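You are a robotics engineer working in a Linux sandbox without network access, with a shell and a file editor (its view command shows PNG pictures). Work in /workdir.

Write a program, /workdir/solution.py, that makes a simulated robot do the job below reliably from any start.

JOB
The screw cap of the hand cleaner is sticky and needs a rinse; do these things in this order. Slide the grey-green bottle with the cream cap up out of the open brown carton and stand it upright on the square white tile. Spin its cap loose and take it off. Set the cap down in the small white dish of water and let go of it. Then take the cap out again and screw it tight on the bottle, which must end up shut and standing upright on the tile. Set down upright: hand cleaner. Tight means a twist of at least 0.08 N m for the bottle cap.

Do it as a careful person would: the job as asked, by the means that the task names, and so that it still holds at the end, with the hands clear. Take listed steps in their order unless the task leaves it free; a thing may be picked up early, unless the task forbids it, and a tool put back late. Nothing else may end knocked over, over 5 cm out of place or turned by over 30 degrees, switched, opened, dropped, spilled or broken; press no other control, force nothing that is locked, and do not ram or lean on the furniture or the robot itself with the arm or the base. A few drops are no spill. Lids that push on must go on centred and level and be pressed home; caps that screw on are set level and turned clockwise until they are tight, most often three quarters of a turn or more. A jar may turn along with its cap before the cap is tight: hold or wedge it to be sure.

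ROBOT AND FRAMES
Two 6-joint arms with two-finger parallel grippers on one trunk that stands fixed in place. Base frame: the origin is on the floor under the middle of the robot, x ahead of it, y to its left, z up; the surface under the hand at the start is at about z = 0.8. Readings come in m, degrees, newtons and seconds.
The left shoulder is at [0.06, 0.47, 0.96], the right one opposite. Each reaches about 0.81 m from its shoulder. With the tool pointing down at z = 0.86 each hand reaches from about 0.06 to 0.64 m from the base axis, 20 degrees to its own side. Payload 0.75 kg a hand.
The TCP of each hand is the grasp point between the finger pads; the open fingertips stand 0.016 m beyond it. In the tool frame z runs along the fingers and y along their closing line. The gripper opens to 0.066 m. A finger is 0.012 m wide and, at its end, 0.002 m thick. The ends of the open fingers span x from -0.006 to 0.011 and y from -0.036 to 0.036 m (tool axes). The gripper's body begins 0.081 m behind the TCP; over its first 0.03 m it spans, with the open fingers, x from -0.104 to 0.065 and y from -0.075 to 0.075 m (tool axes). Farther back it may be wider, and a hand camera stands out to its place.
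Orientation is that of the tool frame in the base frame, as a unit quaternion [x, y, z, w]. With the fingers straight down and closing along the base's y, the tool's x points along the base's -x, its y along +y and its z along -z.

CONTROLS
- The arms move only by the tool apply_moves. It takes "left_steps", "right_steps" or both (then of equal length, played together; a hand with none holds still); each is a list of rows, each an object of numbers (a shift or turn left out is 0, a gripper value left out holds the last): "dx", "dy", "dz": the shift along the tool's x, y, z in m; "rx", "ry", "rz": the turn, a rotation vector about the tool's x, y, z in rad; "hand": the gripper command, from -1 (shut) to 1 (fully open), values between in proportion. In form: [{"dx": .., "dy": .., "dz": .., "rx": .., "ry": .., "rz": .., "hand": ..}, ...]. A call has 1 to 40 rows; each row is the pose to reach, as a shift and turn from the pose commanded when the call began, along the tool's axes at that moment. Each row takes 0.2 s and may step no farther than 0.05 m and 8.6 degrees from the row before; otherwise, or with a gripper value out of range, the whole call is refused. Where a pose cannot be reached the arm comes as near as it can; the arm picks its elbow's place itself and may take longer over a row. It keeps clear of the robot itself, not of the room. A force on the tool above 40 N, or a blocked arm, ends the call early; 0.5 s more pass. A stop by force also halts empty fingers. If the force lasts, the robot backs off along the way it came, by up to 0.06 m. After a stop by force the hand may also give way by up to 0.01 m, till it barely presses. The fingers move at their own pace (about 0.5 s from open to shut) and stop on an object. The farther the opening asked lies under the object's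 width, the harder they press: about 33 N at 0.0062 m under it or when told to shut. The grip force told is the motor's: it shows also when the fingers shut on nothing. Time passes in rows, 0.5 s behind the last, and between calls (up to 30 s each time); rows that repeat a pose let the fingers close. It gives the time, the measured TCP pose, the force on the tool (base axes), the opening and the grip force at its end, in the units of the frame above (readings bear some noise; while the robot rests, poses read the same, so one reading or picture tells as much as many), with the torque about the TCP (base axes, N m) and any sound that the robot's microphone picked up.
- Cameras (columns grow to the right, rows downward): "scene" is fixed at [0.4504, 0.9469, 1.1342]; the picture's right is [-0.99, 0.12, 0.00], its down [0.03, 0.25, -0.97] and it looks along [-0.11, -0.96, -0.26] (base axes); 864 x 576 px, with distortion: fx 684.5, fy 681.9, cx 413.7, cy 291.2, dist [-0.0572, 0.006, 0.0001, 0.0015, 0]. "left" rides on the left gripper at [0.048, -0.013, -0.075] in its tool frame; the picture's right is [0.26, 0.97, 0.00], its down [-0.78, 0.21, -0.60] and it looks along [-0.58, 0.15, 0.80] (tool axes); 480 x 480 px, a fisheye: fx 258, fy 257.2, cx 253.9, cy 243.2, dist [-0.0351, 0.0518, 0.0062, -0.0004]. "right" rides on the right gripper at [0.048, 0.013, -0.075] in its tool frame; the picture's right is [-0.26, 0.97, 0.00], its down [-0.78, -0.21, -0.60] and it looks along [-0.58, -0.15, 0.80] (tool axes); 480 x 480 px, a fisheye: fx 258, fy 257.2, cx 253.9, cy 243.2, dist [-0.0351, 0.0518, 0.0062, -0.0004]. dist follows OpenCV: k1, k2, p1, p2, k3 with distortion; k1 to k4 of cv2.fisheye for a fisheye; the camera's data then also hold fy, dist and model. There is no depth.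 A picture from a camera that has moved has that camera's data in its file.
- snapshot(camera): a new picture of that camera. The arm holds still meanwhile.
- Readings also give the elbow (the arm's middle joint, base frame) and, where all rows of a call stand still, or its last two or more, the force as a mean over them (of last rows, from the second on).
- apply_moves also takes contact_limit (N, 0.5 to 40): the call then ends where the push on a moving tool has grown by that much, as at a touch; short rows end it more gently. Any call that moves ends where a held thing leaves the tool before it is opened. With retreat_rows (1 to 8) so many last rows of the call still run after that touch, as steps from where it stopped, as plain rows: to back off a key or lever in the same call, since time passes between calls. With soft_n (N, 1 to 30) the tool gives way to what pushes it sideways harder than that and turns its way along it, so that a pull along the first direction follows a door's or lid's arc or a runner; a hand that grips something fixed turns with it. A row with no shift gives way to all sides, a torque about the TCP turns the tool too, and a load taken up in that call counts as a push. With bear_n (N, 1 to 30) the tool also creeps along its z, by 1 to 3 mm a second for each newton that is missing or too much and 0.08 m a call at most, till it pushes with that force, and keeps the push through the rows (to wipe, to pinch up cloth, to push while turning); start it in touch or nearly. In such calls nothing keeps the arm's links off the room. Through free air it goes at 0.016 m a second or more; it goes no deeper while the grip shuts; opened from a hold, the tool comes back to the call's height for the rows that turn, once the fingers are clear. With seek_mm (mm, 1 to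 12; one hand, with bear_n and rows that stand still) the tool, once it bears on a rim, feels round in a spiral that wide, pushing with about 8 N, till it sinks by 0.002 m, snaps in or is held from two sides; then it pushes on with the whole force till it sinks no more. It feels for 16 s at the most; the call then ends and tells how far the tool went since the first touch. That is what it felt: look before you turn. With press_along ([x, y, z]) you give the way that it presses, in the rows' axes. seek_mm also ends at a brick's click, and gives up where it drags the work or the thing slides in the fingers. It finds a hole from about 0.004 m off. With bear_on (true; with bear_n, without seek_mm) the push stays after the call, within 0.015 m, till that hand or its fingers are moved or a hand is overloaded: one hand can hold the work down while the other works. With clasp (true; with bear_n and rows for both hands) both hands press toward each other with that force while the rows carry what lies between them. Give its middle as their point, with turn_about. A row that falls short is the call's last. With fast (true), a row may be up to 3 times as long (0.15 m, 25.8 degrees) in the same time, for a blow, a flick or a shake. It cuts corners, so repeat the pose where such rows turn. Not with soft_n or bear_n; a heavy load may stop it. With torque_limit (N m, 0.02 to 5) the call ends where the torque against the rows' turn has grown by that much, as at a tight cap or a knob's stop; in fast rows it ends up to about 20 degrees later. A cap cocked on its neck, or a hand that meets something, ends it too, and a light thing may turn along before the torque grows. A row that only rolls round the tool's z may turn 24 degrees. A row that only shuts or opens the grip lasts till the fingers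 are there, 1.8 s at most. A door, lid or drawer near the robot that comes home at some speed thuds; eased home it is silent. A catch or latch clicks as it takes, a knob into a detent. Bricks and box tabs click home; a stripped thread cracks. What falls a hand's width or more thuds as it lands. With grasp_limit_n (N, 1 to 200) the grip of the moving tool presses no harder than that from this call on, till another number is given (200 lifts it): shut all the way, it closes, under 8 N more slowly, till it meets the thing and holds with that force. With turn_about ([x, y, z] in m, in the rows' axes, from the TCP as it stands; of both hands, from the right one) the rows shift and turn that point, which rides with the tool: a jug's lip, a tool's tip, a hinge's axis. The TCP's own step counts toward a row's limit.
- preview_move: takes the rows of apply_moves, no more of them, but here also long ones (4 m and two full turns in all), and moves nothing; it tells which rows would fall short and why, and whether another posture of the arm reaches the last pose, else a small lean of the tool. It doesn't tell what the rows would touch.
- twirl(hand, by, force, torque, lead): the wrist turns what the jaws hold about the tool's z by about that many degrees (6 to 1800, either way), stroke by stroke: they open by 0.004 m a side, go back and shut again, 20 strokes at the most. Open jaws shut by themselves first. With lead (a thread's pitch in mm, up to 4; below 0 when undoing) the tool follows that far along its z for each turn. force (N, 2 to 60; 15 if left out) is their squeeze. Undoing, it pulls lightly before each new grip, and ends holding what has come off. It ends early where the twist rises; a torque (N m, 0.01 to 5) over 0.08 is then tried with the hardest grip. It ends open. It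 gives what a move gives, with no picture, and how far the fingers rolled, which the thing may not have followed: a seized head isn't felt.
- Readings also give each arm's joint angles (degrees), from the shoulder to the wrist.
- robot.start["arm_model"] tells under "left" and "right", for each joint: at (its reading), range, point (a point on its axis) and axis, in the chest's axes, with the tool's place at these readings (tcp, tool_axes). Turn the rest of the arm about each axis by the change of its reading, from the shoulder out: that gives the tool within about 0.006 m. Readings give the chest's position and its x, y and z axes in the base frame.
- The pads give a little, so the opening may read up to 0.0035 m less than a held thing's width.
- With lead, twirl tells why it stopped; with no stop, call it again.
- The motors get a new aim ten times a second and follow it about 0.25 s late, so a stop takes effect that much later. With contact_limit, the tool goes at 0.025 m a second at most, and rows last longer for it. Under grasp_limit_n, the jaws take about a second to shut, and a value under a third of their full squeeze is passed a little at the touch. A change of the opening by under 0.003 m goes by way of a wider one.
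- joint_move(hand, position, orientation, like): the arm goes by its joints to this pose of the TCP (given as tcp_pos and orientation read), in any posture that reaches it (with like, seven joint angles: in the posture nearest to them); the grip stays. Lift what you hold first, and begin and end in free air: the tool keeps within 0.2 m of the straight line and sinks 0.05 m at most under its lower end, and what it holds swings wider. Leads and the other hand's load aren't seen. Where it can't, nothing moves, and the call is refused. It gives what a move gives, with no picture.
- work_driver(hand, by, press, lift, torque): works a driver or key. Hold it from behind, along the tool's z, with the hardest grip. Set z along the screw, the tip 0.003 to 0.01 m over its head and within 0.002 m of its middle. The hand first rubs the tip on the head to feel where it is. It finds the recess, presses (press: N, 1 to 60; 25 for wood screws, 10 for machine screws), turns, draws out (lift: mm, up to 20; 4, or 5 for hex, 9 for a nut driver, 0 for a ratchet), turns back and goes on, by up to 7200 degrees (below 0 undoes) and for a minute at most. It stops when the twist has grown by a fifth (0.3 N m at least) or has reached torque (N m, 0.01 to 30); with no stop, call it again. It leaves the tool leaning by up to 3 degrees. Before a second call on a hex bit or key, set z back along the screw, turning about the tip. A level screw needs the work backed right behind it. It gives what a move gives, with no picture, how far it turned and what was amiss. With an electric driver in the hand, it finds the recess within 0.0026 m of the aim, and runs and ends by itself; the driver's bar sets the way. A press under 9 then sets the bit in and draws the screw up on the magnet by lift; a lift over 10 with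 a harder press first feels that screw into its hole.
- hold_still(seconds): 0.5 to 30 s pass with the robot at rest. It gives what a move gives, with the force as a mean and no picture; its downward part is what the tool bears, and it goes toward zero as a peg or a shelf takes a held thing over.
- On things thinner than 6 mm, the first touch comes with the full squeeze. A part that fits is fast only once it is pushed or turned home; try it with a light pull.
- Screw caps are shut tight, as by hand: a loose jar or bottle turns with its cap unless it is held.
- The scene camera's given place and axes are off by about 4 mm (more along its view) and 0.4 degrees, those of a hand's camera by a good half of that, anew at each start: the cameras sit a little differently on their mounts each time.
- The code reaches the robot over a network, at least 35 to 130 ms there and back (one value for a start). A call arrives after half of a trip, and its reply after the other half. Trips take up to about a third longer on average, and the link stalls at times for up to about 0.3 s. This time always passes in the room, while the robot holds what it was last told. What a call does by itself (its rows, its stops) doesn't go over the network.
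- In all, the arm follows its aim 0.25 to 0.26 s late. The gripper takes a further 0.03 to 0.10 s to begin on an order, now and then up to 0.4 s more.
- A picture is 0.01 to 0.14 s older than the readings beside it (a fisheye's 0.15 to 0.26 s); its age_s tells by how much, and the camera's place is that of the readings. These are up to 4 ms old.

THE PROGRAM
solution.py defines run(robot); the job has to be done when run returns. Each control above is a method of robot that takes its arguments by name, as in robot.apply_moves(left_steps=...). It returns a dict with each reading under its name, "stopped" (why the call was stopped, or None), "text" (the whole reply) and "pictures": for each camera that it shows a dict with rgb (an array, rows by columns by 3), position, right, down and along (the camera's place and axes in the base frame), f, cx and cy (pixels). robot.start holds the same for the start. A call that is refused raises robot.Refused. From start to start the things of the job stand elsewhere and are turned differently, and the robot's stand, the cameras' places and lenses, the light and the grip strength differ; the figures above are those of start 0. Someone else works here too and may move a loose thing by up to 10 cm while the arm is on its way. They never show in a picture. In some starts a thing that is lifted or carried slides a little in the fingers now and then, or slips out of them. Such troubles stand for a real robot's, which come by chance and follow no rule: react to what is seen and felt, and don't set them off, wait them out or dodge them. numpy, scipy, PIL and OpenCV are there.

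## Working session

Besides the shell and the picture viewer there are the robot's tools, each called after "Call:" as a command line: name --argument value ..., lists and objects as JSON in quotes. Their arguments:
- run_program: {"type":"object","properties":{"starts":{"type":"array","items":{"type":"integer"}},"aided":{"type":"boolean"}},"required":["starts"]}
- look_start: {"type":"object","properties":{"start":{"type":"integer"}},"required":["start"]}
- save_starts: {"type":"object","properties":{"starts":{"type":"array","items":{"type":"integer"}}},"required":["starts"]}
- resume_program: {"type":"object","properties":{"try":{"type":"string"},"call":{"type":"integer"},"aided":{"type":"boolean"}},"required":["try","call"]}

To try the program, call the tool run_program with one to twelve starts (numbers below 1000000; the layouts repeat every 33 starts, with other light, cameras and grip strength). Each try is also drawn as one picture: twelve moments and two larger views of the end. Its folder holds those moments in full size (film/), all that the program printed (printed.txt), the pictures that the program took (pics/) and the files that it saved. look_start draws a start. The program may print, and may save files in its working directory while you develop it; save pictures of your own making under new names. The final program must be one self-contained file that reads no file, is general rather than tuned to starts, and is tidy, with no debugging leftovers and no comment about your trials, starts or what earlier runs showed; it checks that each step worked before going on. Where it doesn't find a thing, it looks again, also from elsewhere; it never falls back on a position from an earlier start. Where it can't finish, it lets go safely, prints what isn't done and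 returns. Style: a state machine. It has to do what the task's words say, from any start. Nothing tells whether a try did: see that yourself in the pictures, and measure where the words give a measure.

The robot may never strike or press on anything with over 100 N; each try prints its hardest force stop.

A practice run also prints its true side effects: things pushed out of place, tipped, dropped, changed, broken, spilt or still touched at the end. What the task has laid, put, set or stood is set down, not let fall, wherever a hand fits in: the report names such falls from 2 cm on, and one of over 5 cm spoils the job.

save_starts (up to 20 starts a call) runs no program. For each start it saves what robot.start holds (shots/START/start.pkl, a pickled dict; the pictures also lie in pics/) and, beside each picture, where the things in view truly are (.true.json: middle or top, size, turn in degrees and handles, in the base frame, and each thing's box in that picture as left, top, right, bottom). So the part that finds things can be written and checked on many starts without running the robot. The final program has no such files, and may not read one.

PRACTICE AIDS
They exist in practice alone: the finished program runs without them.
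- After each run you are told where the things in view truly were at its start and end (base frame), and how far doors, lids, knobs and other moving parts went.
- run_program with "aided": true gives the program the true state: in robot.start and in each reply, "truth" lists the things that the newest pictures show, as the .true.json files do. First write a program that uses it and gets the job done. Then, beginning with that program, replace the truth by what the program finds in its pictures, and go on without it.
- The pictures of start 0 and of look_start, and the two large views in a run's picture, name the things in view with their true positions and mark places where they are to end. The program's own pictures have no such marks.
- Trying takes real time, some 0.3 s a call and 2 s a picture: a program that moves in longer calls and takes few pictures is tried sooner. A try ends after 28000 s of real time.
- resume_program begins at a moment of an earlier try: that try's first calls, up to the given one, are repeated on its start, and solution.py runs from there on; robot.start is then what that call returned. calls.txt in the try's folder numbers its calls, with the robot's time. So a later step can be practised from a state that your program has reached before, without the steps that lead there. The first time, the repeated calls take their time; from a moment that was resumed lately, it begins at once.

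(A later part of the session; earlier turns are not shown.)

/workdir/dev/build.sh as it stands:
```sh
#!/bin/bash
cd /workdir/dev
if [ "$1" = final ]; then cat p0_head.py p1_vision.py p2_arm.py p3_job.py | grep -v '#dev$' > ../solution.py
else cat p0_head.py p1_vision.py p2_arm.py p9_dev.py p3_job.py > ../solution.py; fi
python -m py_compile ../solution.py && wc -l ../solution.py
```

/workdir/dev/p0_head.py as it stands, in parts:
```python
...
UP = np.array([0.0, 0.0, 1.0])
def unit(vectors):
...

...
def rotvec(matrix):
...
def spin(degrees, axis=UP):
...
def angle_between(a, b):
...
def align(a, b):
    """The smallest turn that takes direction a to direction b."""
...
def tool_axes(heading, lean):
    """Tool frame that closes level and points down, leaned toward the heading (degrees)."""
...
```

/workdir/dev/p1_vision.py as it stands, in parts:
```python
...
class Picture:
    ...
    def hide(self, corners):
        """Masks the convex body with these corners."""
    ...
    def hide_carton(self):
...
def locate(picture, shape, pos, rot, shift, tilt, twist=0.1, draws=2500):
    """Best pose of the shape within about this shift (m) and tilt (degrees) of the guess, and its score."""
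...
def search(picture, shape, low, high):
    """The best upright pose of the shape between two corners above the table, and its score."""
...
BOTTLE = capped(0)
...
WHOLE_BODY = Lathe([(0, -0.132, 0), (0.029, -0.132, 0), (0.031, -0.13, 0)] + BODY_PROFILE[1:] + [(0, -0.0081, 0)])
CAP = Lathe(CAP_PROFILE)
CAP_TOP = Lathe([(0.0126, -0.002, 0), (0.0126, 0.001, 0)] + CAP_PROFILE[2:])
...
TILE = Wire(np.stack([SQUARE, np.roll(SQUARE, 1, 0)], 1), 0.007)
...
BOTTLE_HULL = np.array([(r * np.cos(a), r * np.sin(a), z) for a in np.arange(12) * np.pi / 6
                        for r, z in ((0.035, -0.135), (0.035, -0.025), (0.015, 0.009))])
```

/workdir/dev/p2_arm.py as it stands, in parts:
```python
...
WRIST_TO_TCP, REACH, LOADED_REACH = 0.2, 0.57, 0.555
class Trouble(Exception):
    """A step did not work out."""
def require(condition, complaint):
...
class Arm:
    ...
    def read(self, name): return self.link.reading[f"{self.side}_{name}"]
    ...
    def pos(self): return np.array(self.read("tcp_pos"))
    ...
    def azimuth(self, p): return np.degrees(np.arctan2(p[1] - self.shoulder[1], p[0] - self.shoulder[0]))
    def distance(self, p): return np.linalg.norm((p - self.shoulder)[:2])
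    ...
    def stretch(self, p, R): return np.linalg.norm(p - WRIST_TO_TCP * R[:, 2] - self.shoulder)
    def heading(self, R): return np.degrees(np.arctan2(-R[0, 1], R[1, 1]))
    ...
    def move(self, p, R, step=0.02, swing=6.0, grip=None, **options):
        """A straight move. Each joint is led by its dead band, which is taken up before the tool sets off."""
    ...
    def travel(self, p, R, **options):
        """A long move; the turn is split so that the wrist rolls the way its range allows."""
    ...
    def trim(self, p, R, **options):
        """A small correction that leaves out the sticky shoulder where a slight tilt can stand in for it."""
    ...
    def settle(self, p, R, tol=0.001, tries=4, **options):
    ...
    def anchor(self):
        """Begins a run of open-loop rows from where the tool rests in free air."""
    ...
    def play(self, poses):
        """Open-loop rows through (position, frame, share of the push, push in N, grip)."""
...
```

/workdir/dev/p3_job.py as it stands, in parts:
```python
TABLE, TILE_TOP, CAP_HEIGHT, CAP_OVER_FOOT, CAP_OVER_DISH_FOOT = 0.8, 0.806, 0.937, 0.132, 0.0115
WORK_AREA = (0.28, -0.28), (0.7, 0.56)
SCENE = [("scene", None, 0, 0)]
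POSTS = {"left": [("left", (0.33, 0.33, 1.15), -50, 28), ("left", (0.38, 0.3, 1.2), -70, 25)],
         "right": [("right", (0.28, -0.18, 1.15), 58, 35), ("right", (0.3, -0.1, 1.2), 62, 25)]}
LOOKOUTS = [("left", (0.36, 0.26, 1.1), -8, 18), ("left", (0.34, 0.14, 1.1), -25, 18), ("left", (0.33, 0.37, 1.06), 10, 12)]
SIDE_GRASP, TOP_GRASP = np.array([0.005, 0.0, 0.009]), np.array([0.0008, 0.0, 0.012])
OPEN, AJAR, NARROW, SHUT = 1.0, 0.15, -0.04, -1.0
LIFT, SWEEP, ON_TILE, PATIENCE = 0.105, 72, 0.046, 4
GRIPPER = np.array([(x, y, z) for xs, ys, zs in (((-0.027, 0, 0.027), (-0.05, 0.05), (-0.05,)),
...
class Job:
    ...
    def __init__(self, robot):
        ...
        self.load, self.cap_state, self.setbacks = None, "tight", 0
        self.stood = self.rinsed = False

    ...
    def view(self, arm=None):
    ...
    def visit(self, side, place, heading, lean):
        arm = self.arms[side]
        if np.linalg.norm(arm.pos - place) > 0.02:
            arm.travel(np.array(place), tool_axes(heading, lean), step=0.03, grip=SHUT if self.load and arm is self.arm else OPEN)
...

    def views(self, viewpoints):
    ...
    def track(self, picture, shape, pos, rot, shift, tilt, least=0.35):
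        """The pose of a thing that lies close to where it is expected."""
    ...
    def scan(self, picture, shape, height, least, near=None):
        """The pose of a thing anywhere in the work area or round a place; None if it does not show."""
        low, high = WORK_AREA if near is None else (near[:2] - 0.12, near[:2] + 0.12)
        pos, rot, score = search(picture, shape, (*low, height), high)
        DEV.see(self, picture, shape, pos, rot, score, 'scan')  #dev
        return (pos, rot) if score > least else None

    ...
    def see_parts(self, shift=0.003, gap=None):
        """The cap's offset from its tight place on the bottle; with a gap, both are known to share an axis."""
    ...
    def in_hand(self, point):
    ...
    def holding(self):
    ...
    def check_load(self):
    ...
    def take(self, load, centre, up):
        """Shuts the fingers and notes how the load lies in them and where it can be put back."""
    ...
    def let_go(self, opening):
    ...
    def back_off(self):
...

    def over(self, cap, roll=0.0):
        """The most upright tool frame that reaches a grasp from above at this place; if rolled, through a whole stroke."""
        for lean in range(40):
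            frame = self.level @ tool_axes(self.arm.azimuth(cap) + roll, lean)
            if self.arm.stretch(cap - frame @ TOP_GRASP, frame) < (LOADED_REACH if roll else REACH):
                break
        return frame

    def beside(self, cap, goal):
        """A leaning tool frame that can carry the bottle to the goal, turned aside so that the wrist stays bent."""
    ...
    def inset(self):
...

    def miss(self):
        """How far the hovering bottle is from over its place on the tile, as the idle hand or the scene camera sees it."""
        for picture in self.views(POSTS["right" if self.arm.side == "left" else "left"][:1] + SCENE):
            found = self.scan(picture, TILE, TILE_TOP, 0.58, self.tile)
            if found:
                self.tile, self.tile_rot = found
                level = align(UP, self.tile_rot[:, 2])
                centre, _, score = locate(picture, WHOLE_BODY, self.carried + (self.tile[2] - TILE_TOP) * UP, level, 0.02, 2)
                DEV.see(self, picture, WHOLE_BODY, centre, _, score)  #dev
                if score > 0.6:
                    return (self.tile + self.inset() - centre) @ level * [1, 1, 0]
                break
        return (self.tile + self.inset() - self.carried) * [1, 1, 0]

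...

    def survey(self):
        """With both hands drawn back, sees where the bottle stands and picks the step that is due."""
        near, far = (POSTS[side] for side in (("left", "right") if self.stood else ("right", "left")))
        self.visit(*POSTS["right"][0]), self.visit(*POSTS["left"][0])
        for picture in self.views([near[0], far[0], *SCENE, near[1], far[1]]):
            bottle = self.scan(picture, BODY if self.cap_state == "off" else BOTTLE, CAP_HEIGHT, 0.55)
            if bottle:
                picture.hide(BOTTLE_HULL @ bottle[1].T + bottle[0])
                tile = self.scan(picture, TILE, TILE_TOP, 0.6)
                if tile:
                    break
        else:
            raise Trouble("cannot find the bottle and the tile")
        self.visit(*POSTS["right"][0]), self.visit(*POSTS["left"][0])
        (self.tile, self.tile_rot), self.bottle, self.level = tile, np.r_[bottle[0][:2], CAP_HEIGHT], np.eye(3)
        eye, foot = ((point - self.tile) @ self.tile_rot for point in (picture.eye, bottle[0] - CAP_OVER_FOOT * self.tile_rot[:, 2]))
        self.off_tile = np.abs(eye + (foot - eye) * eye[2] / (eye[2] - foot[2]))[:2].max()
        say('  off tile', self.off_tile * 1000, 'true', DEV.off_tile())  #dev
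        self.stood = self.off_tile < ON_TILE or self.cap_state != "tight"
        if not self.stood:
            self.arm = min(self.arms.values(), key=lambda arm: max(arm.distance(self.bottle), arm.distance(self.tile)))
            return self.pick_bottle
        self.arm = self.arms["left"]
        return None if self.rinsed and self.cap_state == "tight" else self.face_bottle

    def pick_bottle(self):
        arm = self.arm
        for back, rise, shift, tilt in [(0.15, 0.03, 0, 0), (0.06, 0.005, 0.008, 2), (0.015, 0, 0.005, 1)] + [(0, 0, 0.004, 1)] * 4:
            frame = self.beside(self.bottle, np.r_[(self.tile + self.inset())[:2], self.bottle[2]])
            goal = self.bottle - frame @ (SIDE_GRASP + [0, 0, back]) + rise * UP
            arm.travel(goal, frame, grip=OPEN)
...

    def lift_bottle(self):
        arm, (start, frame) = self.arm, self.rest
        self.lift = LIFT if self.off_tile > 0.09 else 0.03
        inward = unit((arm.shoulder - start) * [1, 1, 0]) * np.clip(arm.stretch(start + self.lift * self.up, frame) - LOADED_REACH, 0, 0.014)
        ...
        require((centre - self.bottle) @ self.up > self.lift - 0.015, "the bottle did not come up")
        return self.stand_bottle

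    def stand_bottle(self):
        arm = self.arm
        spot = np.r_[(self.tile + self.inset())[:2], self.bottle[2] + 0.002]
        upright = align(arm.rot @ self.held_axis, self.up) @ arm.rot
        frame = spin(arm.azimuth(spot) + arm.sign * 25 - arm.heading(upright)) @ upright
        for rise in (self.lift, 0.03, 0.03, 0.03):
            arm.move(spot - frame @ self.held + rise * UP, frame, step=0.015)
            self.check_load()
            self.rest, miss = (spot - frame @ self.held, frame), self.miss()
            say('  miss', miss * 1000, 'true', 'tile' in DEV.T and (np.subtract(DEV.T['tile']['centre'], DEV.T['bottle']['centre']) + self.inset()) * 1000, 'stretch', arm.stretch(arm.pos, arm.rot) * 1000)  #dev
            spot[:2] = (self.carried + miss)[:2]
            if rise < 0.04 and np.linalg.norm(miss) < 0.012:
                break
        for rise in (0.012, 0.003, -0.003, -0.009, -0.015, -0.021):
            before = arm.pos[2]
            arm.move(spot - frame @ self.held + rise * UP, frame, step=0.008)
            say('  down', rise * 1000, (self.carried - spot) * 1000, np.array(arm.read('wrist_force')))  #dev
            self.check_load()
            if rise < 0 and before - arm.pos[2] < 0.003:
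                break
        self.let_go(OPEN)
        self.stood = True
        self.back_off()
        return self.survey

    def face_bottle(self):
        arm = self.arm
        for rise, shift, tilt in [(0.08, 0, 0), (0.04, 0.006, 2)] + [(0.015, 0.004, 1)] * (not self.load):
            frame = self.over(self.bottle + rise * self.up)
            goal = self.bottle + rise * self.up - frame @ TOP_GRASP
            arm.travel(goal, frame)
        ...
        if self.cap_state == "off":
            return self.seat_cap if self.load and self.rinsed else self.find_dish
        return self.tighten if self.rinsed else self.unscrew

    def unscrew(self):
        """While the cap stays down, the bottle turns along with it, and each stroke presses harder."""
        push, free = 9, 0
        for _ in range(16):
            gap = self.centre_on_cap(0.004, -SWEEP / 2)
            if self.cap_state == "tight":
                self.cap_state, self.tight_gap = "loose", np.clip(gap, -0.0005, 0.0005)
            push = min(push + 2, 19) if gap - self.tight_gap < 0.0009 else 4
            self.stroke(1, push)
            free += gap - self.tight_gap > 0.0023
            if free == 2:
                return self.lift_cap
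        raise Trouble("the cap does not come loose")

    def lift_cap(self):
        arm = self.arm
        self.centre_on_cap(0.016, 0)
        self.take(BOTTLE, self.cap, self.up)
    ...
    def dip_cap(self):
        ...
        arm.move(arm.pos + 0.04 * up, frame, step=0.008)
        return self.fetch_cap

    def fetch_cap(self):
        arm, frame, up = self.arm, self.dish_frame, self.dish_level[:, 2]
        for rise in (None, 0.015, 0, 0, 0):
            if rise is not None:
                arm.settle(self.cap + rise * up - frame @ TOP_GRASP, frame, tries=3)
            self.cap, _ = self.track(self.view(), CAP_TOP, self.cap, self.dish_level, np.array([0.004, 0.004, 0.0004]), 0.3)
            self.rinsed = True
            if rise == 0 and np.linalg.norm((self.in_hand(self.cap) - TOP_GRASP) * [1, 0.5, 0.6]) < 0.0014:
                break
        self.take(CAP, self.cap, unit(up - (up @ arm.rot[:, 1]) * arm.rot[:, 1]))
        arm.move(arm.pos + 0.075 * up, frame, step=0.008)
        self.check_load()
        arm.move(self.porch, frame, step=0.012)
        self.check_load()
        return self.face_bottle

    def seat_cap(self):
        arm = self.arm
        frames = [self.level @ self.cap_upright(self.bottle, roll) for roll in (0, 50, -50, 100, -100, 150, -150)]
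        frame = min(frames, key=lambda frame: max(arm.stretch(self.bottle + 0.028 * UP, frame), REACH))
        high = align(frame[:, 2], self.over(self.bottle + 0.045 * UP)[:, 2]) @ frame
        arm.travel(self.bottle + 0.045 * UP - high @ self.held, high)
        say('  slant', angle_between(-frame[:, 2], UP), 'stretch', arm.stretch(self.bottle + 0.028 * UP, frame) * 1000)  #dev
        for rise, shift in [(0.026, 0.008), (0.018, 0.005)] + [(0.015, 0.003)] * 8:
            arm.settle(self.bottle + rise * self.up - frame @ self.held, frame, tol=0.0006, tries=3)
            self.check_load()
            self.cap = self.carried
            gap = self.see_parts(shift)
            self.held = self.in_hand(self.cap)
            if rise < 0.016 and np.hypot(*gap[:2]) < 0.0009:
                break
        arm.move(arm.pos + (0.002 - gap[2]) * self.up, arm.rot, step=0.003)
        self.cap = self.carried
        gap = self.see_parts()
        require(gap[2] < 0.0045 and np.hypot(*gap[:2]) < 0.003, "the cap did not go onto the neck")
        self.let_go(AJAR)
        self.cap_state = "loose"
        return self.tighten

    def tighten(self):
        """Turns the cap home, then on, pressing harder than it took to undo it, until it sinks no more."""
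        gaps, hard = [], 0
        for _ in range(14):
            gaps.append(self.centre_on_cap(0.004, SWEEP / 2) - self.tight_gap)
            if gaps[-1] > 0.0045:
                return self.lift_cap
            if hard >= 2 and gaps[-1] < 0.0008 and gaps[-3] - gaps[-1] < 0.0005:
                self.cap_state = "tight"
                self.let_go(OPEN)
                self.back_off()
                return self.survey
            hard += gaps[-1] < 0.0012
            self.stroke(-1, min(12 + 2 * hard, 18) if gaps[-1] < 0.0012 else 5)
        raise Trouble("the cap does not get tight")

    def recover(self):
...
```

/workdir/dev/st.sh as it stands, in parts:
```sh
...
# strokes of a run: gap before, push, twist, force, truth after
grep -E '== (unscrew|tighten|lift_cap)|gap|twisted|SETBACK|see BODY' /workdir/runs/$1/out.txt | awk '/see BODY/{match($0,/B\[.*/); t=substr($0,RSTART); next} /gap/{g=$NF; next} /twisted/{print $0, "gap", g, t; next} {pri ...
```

View /workdir/v/a.jpg

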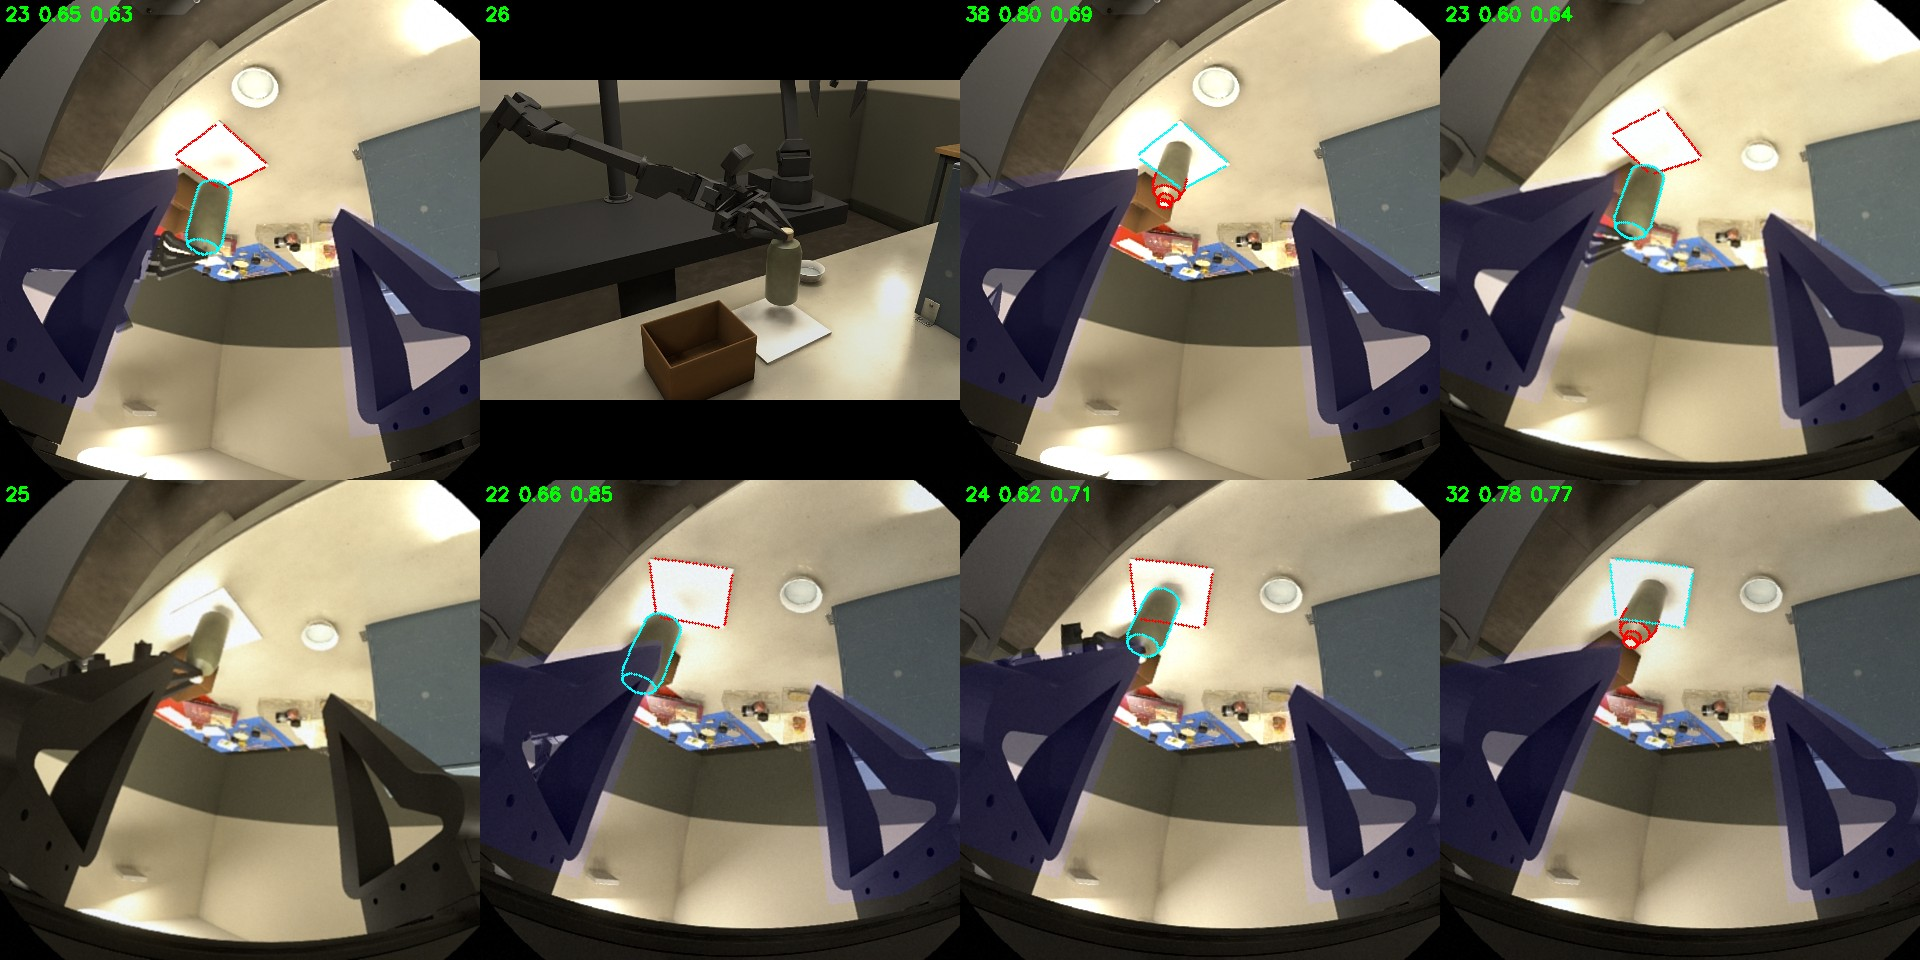

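```bash
cd /workdir/dev; cp p3_job.py old_p3_job_v3.py; python - <<'EOF'
import re
s=open('p3_job.py').read()
def rep(a,b,n=1):
    global s
    assert s.count(a)==n,(a,s.count(a))
    s=s.replace(a,b)
def meth(name,new):
    global s
    m=re.search(r'    def '+name+r'\(self.*?(?=\n    def |\n    # [A-Z]|\n    @property|\n\ndef )',s,re.S)
    s=s[:m.start()]+new.strip('\n')+'\n'+s[m.end():]
rep('''SIDE_GRASP, TOP_GRASP = np.array([0.005, 0.0, 0.009]), np.array([0.0008, 0.0, 0.012])''',
'''SIDE_GRASP, TOP_GRASP, DISH_GRASP = np.array([[0.005, 0.0, 0.009], [0.0008, 0.0, 0.012], [0.0025, 0.0, 0.012]])''')
rep('LIFT, SWEEP, ON_TILE, PATIENCE = 0.105, 72, 0.046, 4','LONG, SHORT, LIGHT = 72, 28, 5\nLIFT, ON_TILE, PATIENCE = 0.105, 0.046, 5')
rep('self.stood = self.rinsed = False','self.freed = self.stood = self.rinsed = False')
rep('''        low, high = WORK_AREA if near is None else (near[:2] - 0.12, near[:2] + 0.12)
''','''        low, high = WORK_AREA if near is None else (near[:2] - 0.12, near[:2] + 0.12)
        if shape is TILE:
            picture.hide_carton()
''')
meth('over','''
    def over(self, cap, roll=0.0):
        """The most upright tool frame that reaches a grasp from above at this place; if rolled, through a whole stroke."""
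        for lean in range(40):
            frame = self.level @ tool_axes(self.arm.azimuth(cap) + roll, lean)
            if self.arm.stretch(cap - frame @ TOP_GRASP, frame) < np.interp(abs(roll), [0, LONG / 2], [REACH, LOADED_REACH]):
                break
        return frame
''')
meth('stroke','''
    def stroke(self, sweep, push):
        """Grips the cap, presses the bottle onto the tile, twists by the sweep and lets go; gives the twist felt."""
        arm = self.arm
        arm.anchor()
        start, frame = arm.pos, arm.rot
        centre = start + frame @ TOP_GRASP

        def at(share):
            swing = spin(share * sweep, self.up)
            return centre + swing @ (start - centre), swing @ frame

        arm.play([(*at(0), 0, push, SHUT)] * 3 + [(*at(0), share, push, SHUT) for share in (0.25, 0.5, 0.75, 1, 1, 1)])
        require(self.holding(), "the fingers missed the cap")
        f0 = np.array(arm.read('wrist_force')); p0 = arm.pos - start  #dev
        arm.play([(*at(min(k / 9, 1)), 1, push, SHUT) for k in range(1, 13)])
        twist = np.sign(sweep) * arm.rot[:, 2] @ arm.read("ft_torque")
        say('  twisted', sweep, push, twist, np.array(arm.read('wrist_force')).round(), p0 * 1000, (arm.pos - start) * 1000, round(angle_between(-frame[:, 2], self.up)))  #dev
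        arm.play([(*at(1), share, push, SHUT) for share in (0.66, 0.33, 0)] + [(*at(1), 0, push, AJAR)] * 3)
        return twist
''')
meth('miss','''
    def miss(self):
        """How far the hovering bottle is from over its place on the tile, as the idle hand or the scene camera sees it."""
        for picture in self.views(POSTS["right" if self.arm.side == "left" else "left"][:1] + SCENE):
            centre, rot, score = locate(picture, WHOLE_BODY, self.carried, np.eye(3), 0.02, 3, draws=5000)
            DEV.see(self, picture, WHOLE_BODY, centre, rot, score)  #dev
            picture.hide(BOTTLE_HULL @ rot.T + centre)
            tile = score > 0.58 and self.scan(picture, TILE, TILE_TOP, 0.55, self.tile)
            if tile:
                self.tile, self.tile_rot = tile
                return (self.tile + self.inset() - centre) @ align(UP, self.tile_rot[:, 2]) * [1, 1, 0]
        return np.zeros(3)
''')
meth('survey','''
    def survey(self):
        """With both hands drawn back, sees where the bottle stands and picks the step that is due."""
        near, far = (POSTS[side] for side in (("left", "right") if self.freed and not self.load else ("right", "left")))
        shape, place = (WHOLE_BODY, self.bottle) if self.cap_state == "off" else (BOTTLE, None)
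        self.visit(*POSTS["right"][0]), self.visit(*POSTS["left"][0])
        for picture in self.views([near[0], far[0], *SCENE, near[1], far[1]]):
            bottle = self.scan(picture, shape, CAP_HEIGHT, 0.55, place)
            if bottle:
                picture.hide(BOTTLE_HULL @ bottle[1].T + bottle[0])
                tile = self.scan(picture, TILE, TILE_TOP, 0.6)
                if tile:
                    break
        else:
            raise Trouble("cannot find the bottle and the tile")
        self.visit(*POSTS["right"][0]), self.visit(*POSTS["left"][0])
        (self.tile, self.tile_rot), self.bottle, self.level = tile, np.r_[bottle[0][:2], CAP_HEIGHT], np.eye(3)
        eye, foot = ((point - self.tile) @ self.tile_rot for point in (picture.eye, bottle[0] - CAP_OVER_FOOT * self.tile_rot[:, 2]))
        foot = eye + (foot - eye) * eye[2] / (eye[2] - foot[2])
        say('  off tile', np.abs(foot).max() * 1000, foot * 1000, 'true', DEV.off_tile())  #dev
        self.stood = np.abs(foot).max() < ON_TILE
        if not self.stood and self.cap_state == "tight":
            self.errand = (self.inset() - self.tile_rot @ foot) * [1, 1, 0]
            self.arm = min(self.arms.values(), key=lambda arm: max(arm.distance(self.bottle), arm.distance(self.bottle + self.errand)))
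            self.setbacks += self.freed
            require(self.setbacks <= PATIENCE, "the bottle does not stay on the tile")
            return self.pick_bottle
        self.arm = self.arms["left"]
        return None if self.rinsed and self.cap_state == "tight" else self.face_bottle
''')
rep('''        arm = self.arm
        for back, rise, shift, tilt in [(0.15''','''        arm, self.spot = self.arm, self.bottle + self.errand
        for back, rise, shift, tilt in [(0.15''')
rep('frame = self.beside(self.bottle, np.r_[(self.tile + self.inset())[:2], self.bottle[2]])','frame = self.beside(self.bottle, np.r_[self.spot[:2], self.bottle[2]])')
rep('self.lift = LIFT if self.off_tile > 0.09 else 0.03','self.lift = 0.03 if self.freed else LIFT')
meth('stand_bottle','''
    def stand_bottle(self):
        """The first carry is guided from outside; a later one shifts the bottle by what the survey saw."""
        arm = self.arm
        spot = np.r_[(self.bottle + self.errand if self.freed else self.spot)[:2], self.bottle[2] + 0.002]
        upright = align(arm.rot @ self.held_axis, self.up) @ arm.rot
        frame = spin(arm.azimuth(spot) + arm.sign * 25 - arm.heading(upright)) @ upright
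        for rise in (self.lift, 0.03, 0.03, 0.03):
            arm.move(spot - frame @ self.held + rise * UP, frame, step=0.015)
            self.check_load()
            self.rest = spot - frame @ self.held, frame
            if self.freed:
                break
            miss = self.miss()
            say('  miss', miss * 1000, 'true', 'tile' in DEV.T and (np.subtract(DEV.T['tile']['centre'], DEV.T['bottle']['centre']) + self.inset()) * 1000, 'stretch', arm.stretch(arm.pos, arm.rot) * 1000)  #dev
            spot[:2] = (self.carried + miss)[:2]
            if rise < 0.04 and np.linalg.norm(miss) < 0.012:
                break
        self.freed = True
        for rise in (0.012, 0.003, -0.003, -0.009, -0.015, -0.021):
            before = arm.pos[2]
            arm.move(spot - frame @ self.held + rise * UP, frame, step=0.008)
            say('  down', rise * 1000, (self.carried - spot) * 1000, np.array(arm.read('wrist_force')))  #dev
            self.check_load()
            if rise < 0 and before - arm.pos[2] < 0.003:
                break
        self.let_go(OPEN)
        self.back_off()
        return self.survey
''')
meth('unscrew','''
    def unscrew(self):
        """Short hard strokes break the cap loose, long light ones spin it up the thread."""
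        gap, free = 0, 0
        for count in range(18):
            hard = gap < 0.0008 and count % 4 < 2
            sweep, push = (SHORT, min(14 + count, 18)) if hard else (LONG, LIGHT)
            gap = self.centre_on_cap(0.004, -sweep / 2)
            if self.cap_state == "tight":
                self.cap_state, self.tight_gap = "loose", np.clip(gap, -0.0003, 0.0003)
            gap -= self.tight_gap
            self.stroke(sweep, push)
            free += gap > 0.0023 and not hard
            if free == 2:
                return self.lift_cap
        raise Trouble("the cap does not come loose")
''')
meth('tighten','''
    def spin_down(self):
        """Long light strokes, until the cap is twice seen at the foot of the thread."""
        twists, home = [], 0
        for _ in range(11):
            gap = self.centre_on_cap(0.004, LONG / 2) - self.tight_gap
            if gap > 0.0045:
                return self.lift_cap
            twists.append(self.stroke(-LONG, LIGHT + 1))
            home += gap < 0.0007
            if home == 2:
                self.idle_twist = np.median(twists)
                return self.tighten
        raise Trouble("the cap does not screw down")

    def tighten(self):
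        """Short hard strokes, until the twist has risen well over the idle one or the cap has long ceased to sink."""
        gaps, firm = [], 0
        for push in (14, 16, 16, 16):
            gaps.append(self.centre_on_cap(0.004, SHORT / 2) - self.tight_gap)
            firm += self.stroke(-SHORT, push) - self.idle_twist > 0.11
            if firm == 2:
                break
        require(np.mean(gaps) < 0.0008, "the cap is not down on the bottle")
        self.cap_state = "tight"
        self.let_go(OPEN)
        self.back_off()
        return self.survey
''')
rep('return self.tighten if self.rinsed else self.unscrew','return self.spin_down if self.rinsed else self.unscrew')
meth('seat_cap','''
    def seat_cap(self):
        """Centres the cap just over the neck and lowers it; each new try allows for how it drifted on the way down."""
        arm = self.arm
        frames = [self.level @ self.cap_upright(self.bottle, roll) for roll in (0, 50, -50, 100, -100, 150, -150)]
        frame = min(frames, key=lambda frame: max(arm.stretch(self.bottle + 0.028 * UP, frame), REACH))
        high = align(frame[:, 2], self.over(self.bottle + 0.045 * UP)[:, 2]) @ frame
        arm.travel(self.bottle + 0.045 * UP - high @ self.held, high)
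        say('  slant', angle_between(-frame[:, 2], UP), 'stretch', arm.stretch(self.bottle + 0.028 * UP, frame) * 1000)  #dev
        drift = np.zeros(2)

        def look(shift=0.003):
            self.check_load()
            self.cap = self.carried
            gap = self.see_parts(shift)
            self.held = self.in_hand(self.cap)
            return gap

        def hover(rise, shift):
            arm.settle(self.bottle + self.level @ np.r_[-drift, rise] - frame @ self.held, frame, tol=0.0006, tries=3)
            return look(shift)

        hover(0.026, 0.008)
        for _ in range(4):
            hover(0.017, 0.005)
            for _ in range(6):
                above = hover(0.0105, 0.003)
                if np.linalg.norm(above[:2] + drift) < 0.0009:
                    break
            arm.trim(arm.pos + (0.0015 - above[2]) * self.up, arm.rot, step=0.003)
            below = look()
            if below[2] < 0.0045 and np.linalg.norm(below[:2]) < 0.003:
                self.let_go(AJAR)
                self.cap_state = "loose"
                return self.spin_down
            say('  seat missed')  #dev
            drift = np.clip(0.7 * (below - above)[:2], -0.002, 0.002)
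        raise Trouble("the cap does not go onto the neck")
''')
meth('fetch_cap','''
    def fetch_cap(self):
        arm, frame, up = self.arm, self.dish_frame, self.dish_level[:, 2]
        clearance = 0.008 * np.radians(angle_between(-frame[:, 2], up))
        for rise in (None, 0.015, clearance, clearance, clearance):
            if rise is not None:
                arm.settle(self.cap + rise * up - frame @ DISH_GRASP, frame, tries=3)
            self.cap, _ = self.track(self.view(), CAP_TOP, self.cap, self.dish_level, np.array([0.004, 0.004, 0.0004]), 0.3)
            self.rinsed = True
            if rise == clearance and np.linalg.norm((self.in_hand(self.cap + rise * up) - DISH_GRASP) * [1, 0.6, 0.7]) < 0.002:
                break
        self.take(CAP, self.cap, unit(up - (up @ arm.rot[:, 1]) * arm.rot[:, 1]))
        arm.move(arm.pos + 0.075 * up, frame, step=0.008)
        self.check_load()
        arm.move(self.porch, frame, step=0.012)
        self.check_load()
        return self.face_bottle
''')
open('p3_job.py','w').write(s)
EOF
./build.sh
cat > t22.py <<'EOF'
# miss(): body first, then tile, on the pictures of run 017
import sys; sys.argv=sys.argv[:1]
from rv import *
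import re,time
for run in sorted(os.listdir('/workdir/runs')):
    if not run.startswith('017'): continue
    log,fits=pickle.load(open(f'/workdir/runs/{run}/log.pkl','rb')); txt=open(f'/workdir/runs/{run}/out.txt').read()
    ns=[int(n) for n in re.findall(r'\[(\d+)\]   miss',txt)][:3]
    for n in ns:
        names={e[0]:e[1] for e in log}
        if names[n]=='snap scene': n-=1
        if not names[n].startswith('snap'): continue
        pic,F=restore(run,n,fits); T=[e for e in log if e[0]==n][0][2]['truth']
        guess=np.array(T['cap']['centre'])+[0.006,-0.006,0.005]
        c,r,sc=locate(pic,WHOLE_BODY,guess,np.eye(3),0.02,3,draws=5000)
        pic.hide(BOTTLE_HULL@r.T+c); pic.hide_carton(); t=np.array(T['tile']['centre'])
        p,R,st=search(pic,TILE,(*(t[:2]-0.12),0.806),t[:2]+0.12)
        err=None if p is None else (((p-c)@align(UP,R[:,2]))[:2]-(t-T['bottle']['centre'])[:2])*1000
        print(run,n,names[n],f'{sc:.2f} {st:.2f}',err if err is None else err.round())
EOF
python t22.py
```

```text
1003 ../solution.py
017_start1 22 snap left 0.85 0.74 [-3.  7.]
017_start1 24 snap left 0.72 0.79 [-5.  2.]
017_start10 20 snap right 0.68 0.98 [-2. -6.]
017_start10 22 snap right 0.66 0.79 [-6.  8.]
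017_start10 24 snap right 0.62 0.78 [-9.  9.]
017_start13 23 snap left 0.63 0.73 [-1.  4.]
017_start13 25 snap left 0.61 0.74 [4. 2.]
017_start13 28 snap left 0.56 0.78 [-2.  5.]
017_start14 70 snap right 0.69 0.81 [-13.   4.]
017_start14 72 snap right 0.69 0.58 [-14. -13.]
017_start19 21 snap right 0.68 0.77 [-3.  0.]
017_start19 23 snap right 0.53 0.83 [-2.  2.]
017_start19 25 snap right 0.59 0.55 [28. 10.]
017_start21 22 snap right 0.59 0.86 [ 2. 17.]
017_start21 24 snap right 0.55 0.86 [-4. 10.]
017_start21 55 snap right 0.62 0.83 [ 8. 25.]
017_start22 23 snap left 0.64 0.68 [3. 1.]
017_start22 25 snap left 0.67 0.75 [ 0. -3.]
017_start30 23 snap left 0.63 0.83 [-7. -7.]
017_start30 25 snap left 0.83 0.90 [-4. 10.]
017_start30 27 snap left 0.69 0.83 [-7. -7.]
```

```bash
cd /workdir/dev; cat > t23.py <<'EOF'
import sys; args=sys.argv[1:]; sys.argv=sys.argv[:1]
from rv import *
ims=[]
for a in args:
    run,n=a.split(':'); n=int(n)
    log,fits=pickle.load(open(f'/workdir/runs/{run}/log.pkl','rb'))
    pic,F=restore(run,n,fits); T=[e for e in log if e[0]==n][0][2]['truth']
    guess=np.array(T['cap']['centre'])+[0.006,-0.006,0.005]
    c,r,sc=locate(pic,WHOLE_BODY,guess,np.eye(3),0.02,3,draws=5000)
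    pic.hide(BOTTLE_HULL@r.T+c); pic.hide_carton(); t=np.array(T['tile']['centre'])
    p,R,st=search(pic,TILE,(*(t[:2]-0.12),0.806),t[:2]+0.12)
    print(a,(c-T['cap']['centre'])*1000,(p-t)*1000,np.degrees(rotvec(align(UP,r[:,2]))),np.degrees(rotvec(align(UP,R[:,2]))))
    ims.append(draw(pic,[(WHOLE_BODY,c,r),(TILE,p,R)],f'{n} {sc:.2f} {st:.2f}',1.4))
grid(ims,4,'/workdir/v/a.jpg')
EOF
python t23.py 017_start19:21 017_start19:23 017_start19:25 017_start14:70 017_start14:72 017_start21:22 017_start21:55 017_start10:24
```

```text
017_start19:21 [13.66992236 17.51855641 22.68190399] [31.47649797 27.64672231 17.88698472] [-0.98785422 -3.77221158  0.        ] [ 1.79240638 -5.13147281  0.        ]
017_start19:23 [17.1192046  18.3150964  27.85388433] [32.43525995 29.0240818  16.09009074] [ 0.18567853 -2.68027818  0.        ] [ 2.33580691 -5.40972199  0.        ]
017_start19:25 [20.07746499 21.36868566 21.06762339] [58.89408244 50.84458547 -6.06604441] [ 0.62085027 -1.70157354  0.        ] [ 5.79962123 -3.07043184  0.        ]
017_start14:70 [ 23.55317349  -5.17577024 -21.7968151 ] [ 21.03850861 -12.18419433 -20.23463385] [-0.91099323 -0.31084552  0.        ] [-2.74926513 -2.46962199  0.        ]
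017_start14:72 [ 29.4581717  -1.3161906 -35.9381753] [ 16.64960743 -21.23647235 -11.57274669] [ 1.94269428 -3.02491277  0.        ] [-2.60561105 -0.35290344  0.        ]
017_start21:22 [-0.93700459 -0.18324078 12.65073576] [ 9.36503934 19.5808985   2.77462667] [ 1.06985424 -0.30644302  0.        ] [ 0.15042013 -1.75132381  0.        ]
017_start21:55 [0.08429294 2.32346465 8.11867971] [ 26.67587838  38.58780805 -15.05968495] [-1.02686809 -2.19041524  0.        ] [ 0.89087578 -3.89462773  0.        ]
017_start10:24 [-3.94585388 14.65684844 -1.87701178] [-15.2964359   15.97417992   1.29452616] [0.88084515 1.39136982 0.        ] [-3.3106728   0.39824787  0.        ]
```

View /workdir/v/a.jpg

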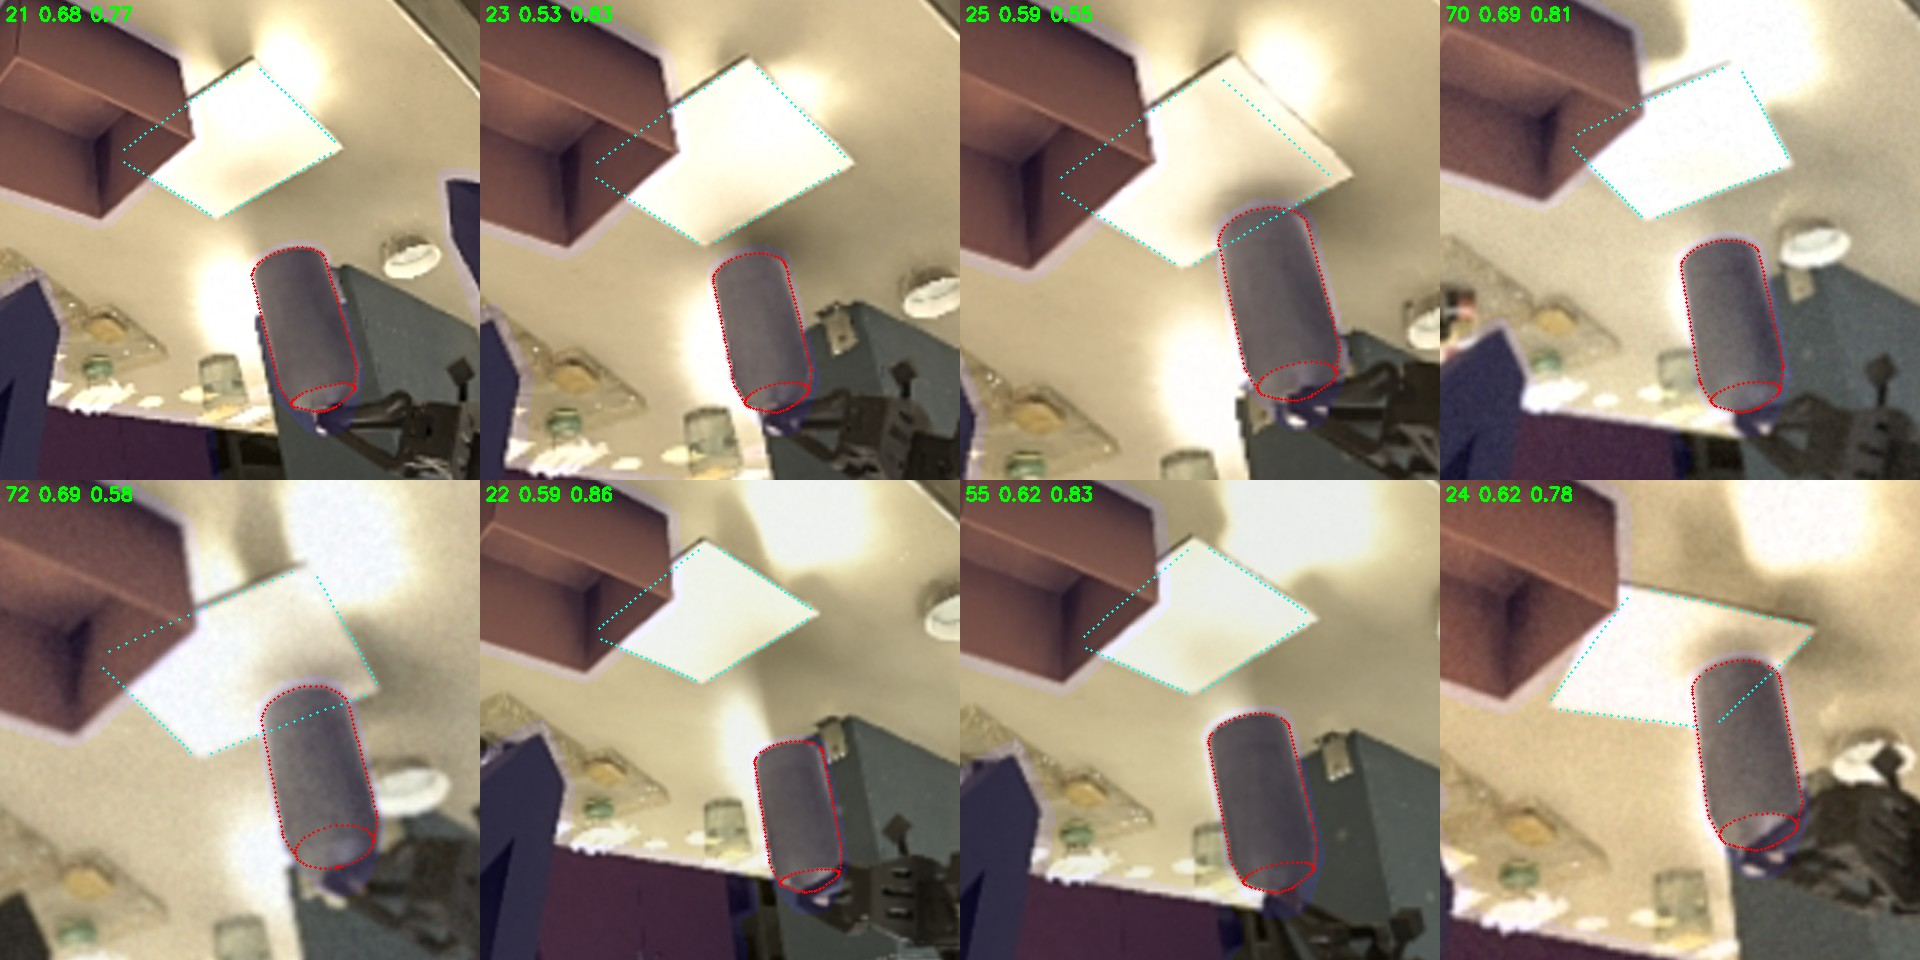

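```bash
cd /workdir/dev; sed -i 's/tile = score > 0.58 and self.scan(picture, TILE, TILE_TOP, 0.55, self.tile)/tile = score > 0.52 and self.scan(picture, TILE, TILE_TOP, 0.62, self.tile)/' p3_job.py; sed -i "s/grep -E '== (unscrew|tighten|lift_cap)/grep -E '== (unscrew|tighten|lift_cap|spin_down|survey)/" st.sh; ./build.sh
```

```text
1003 ../solution.py
```

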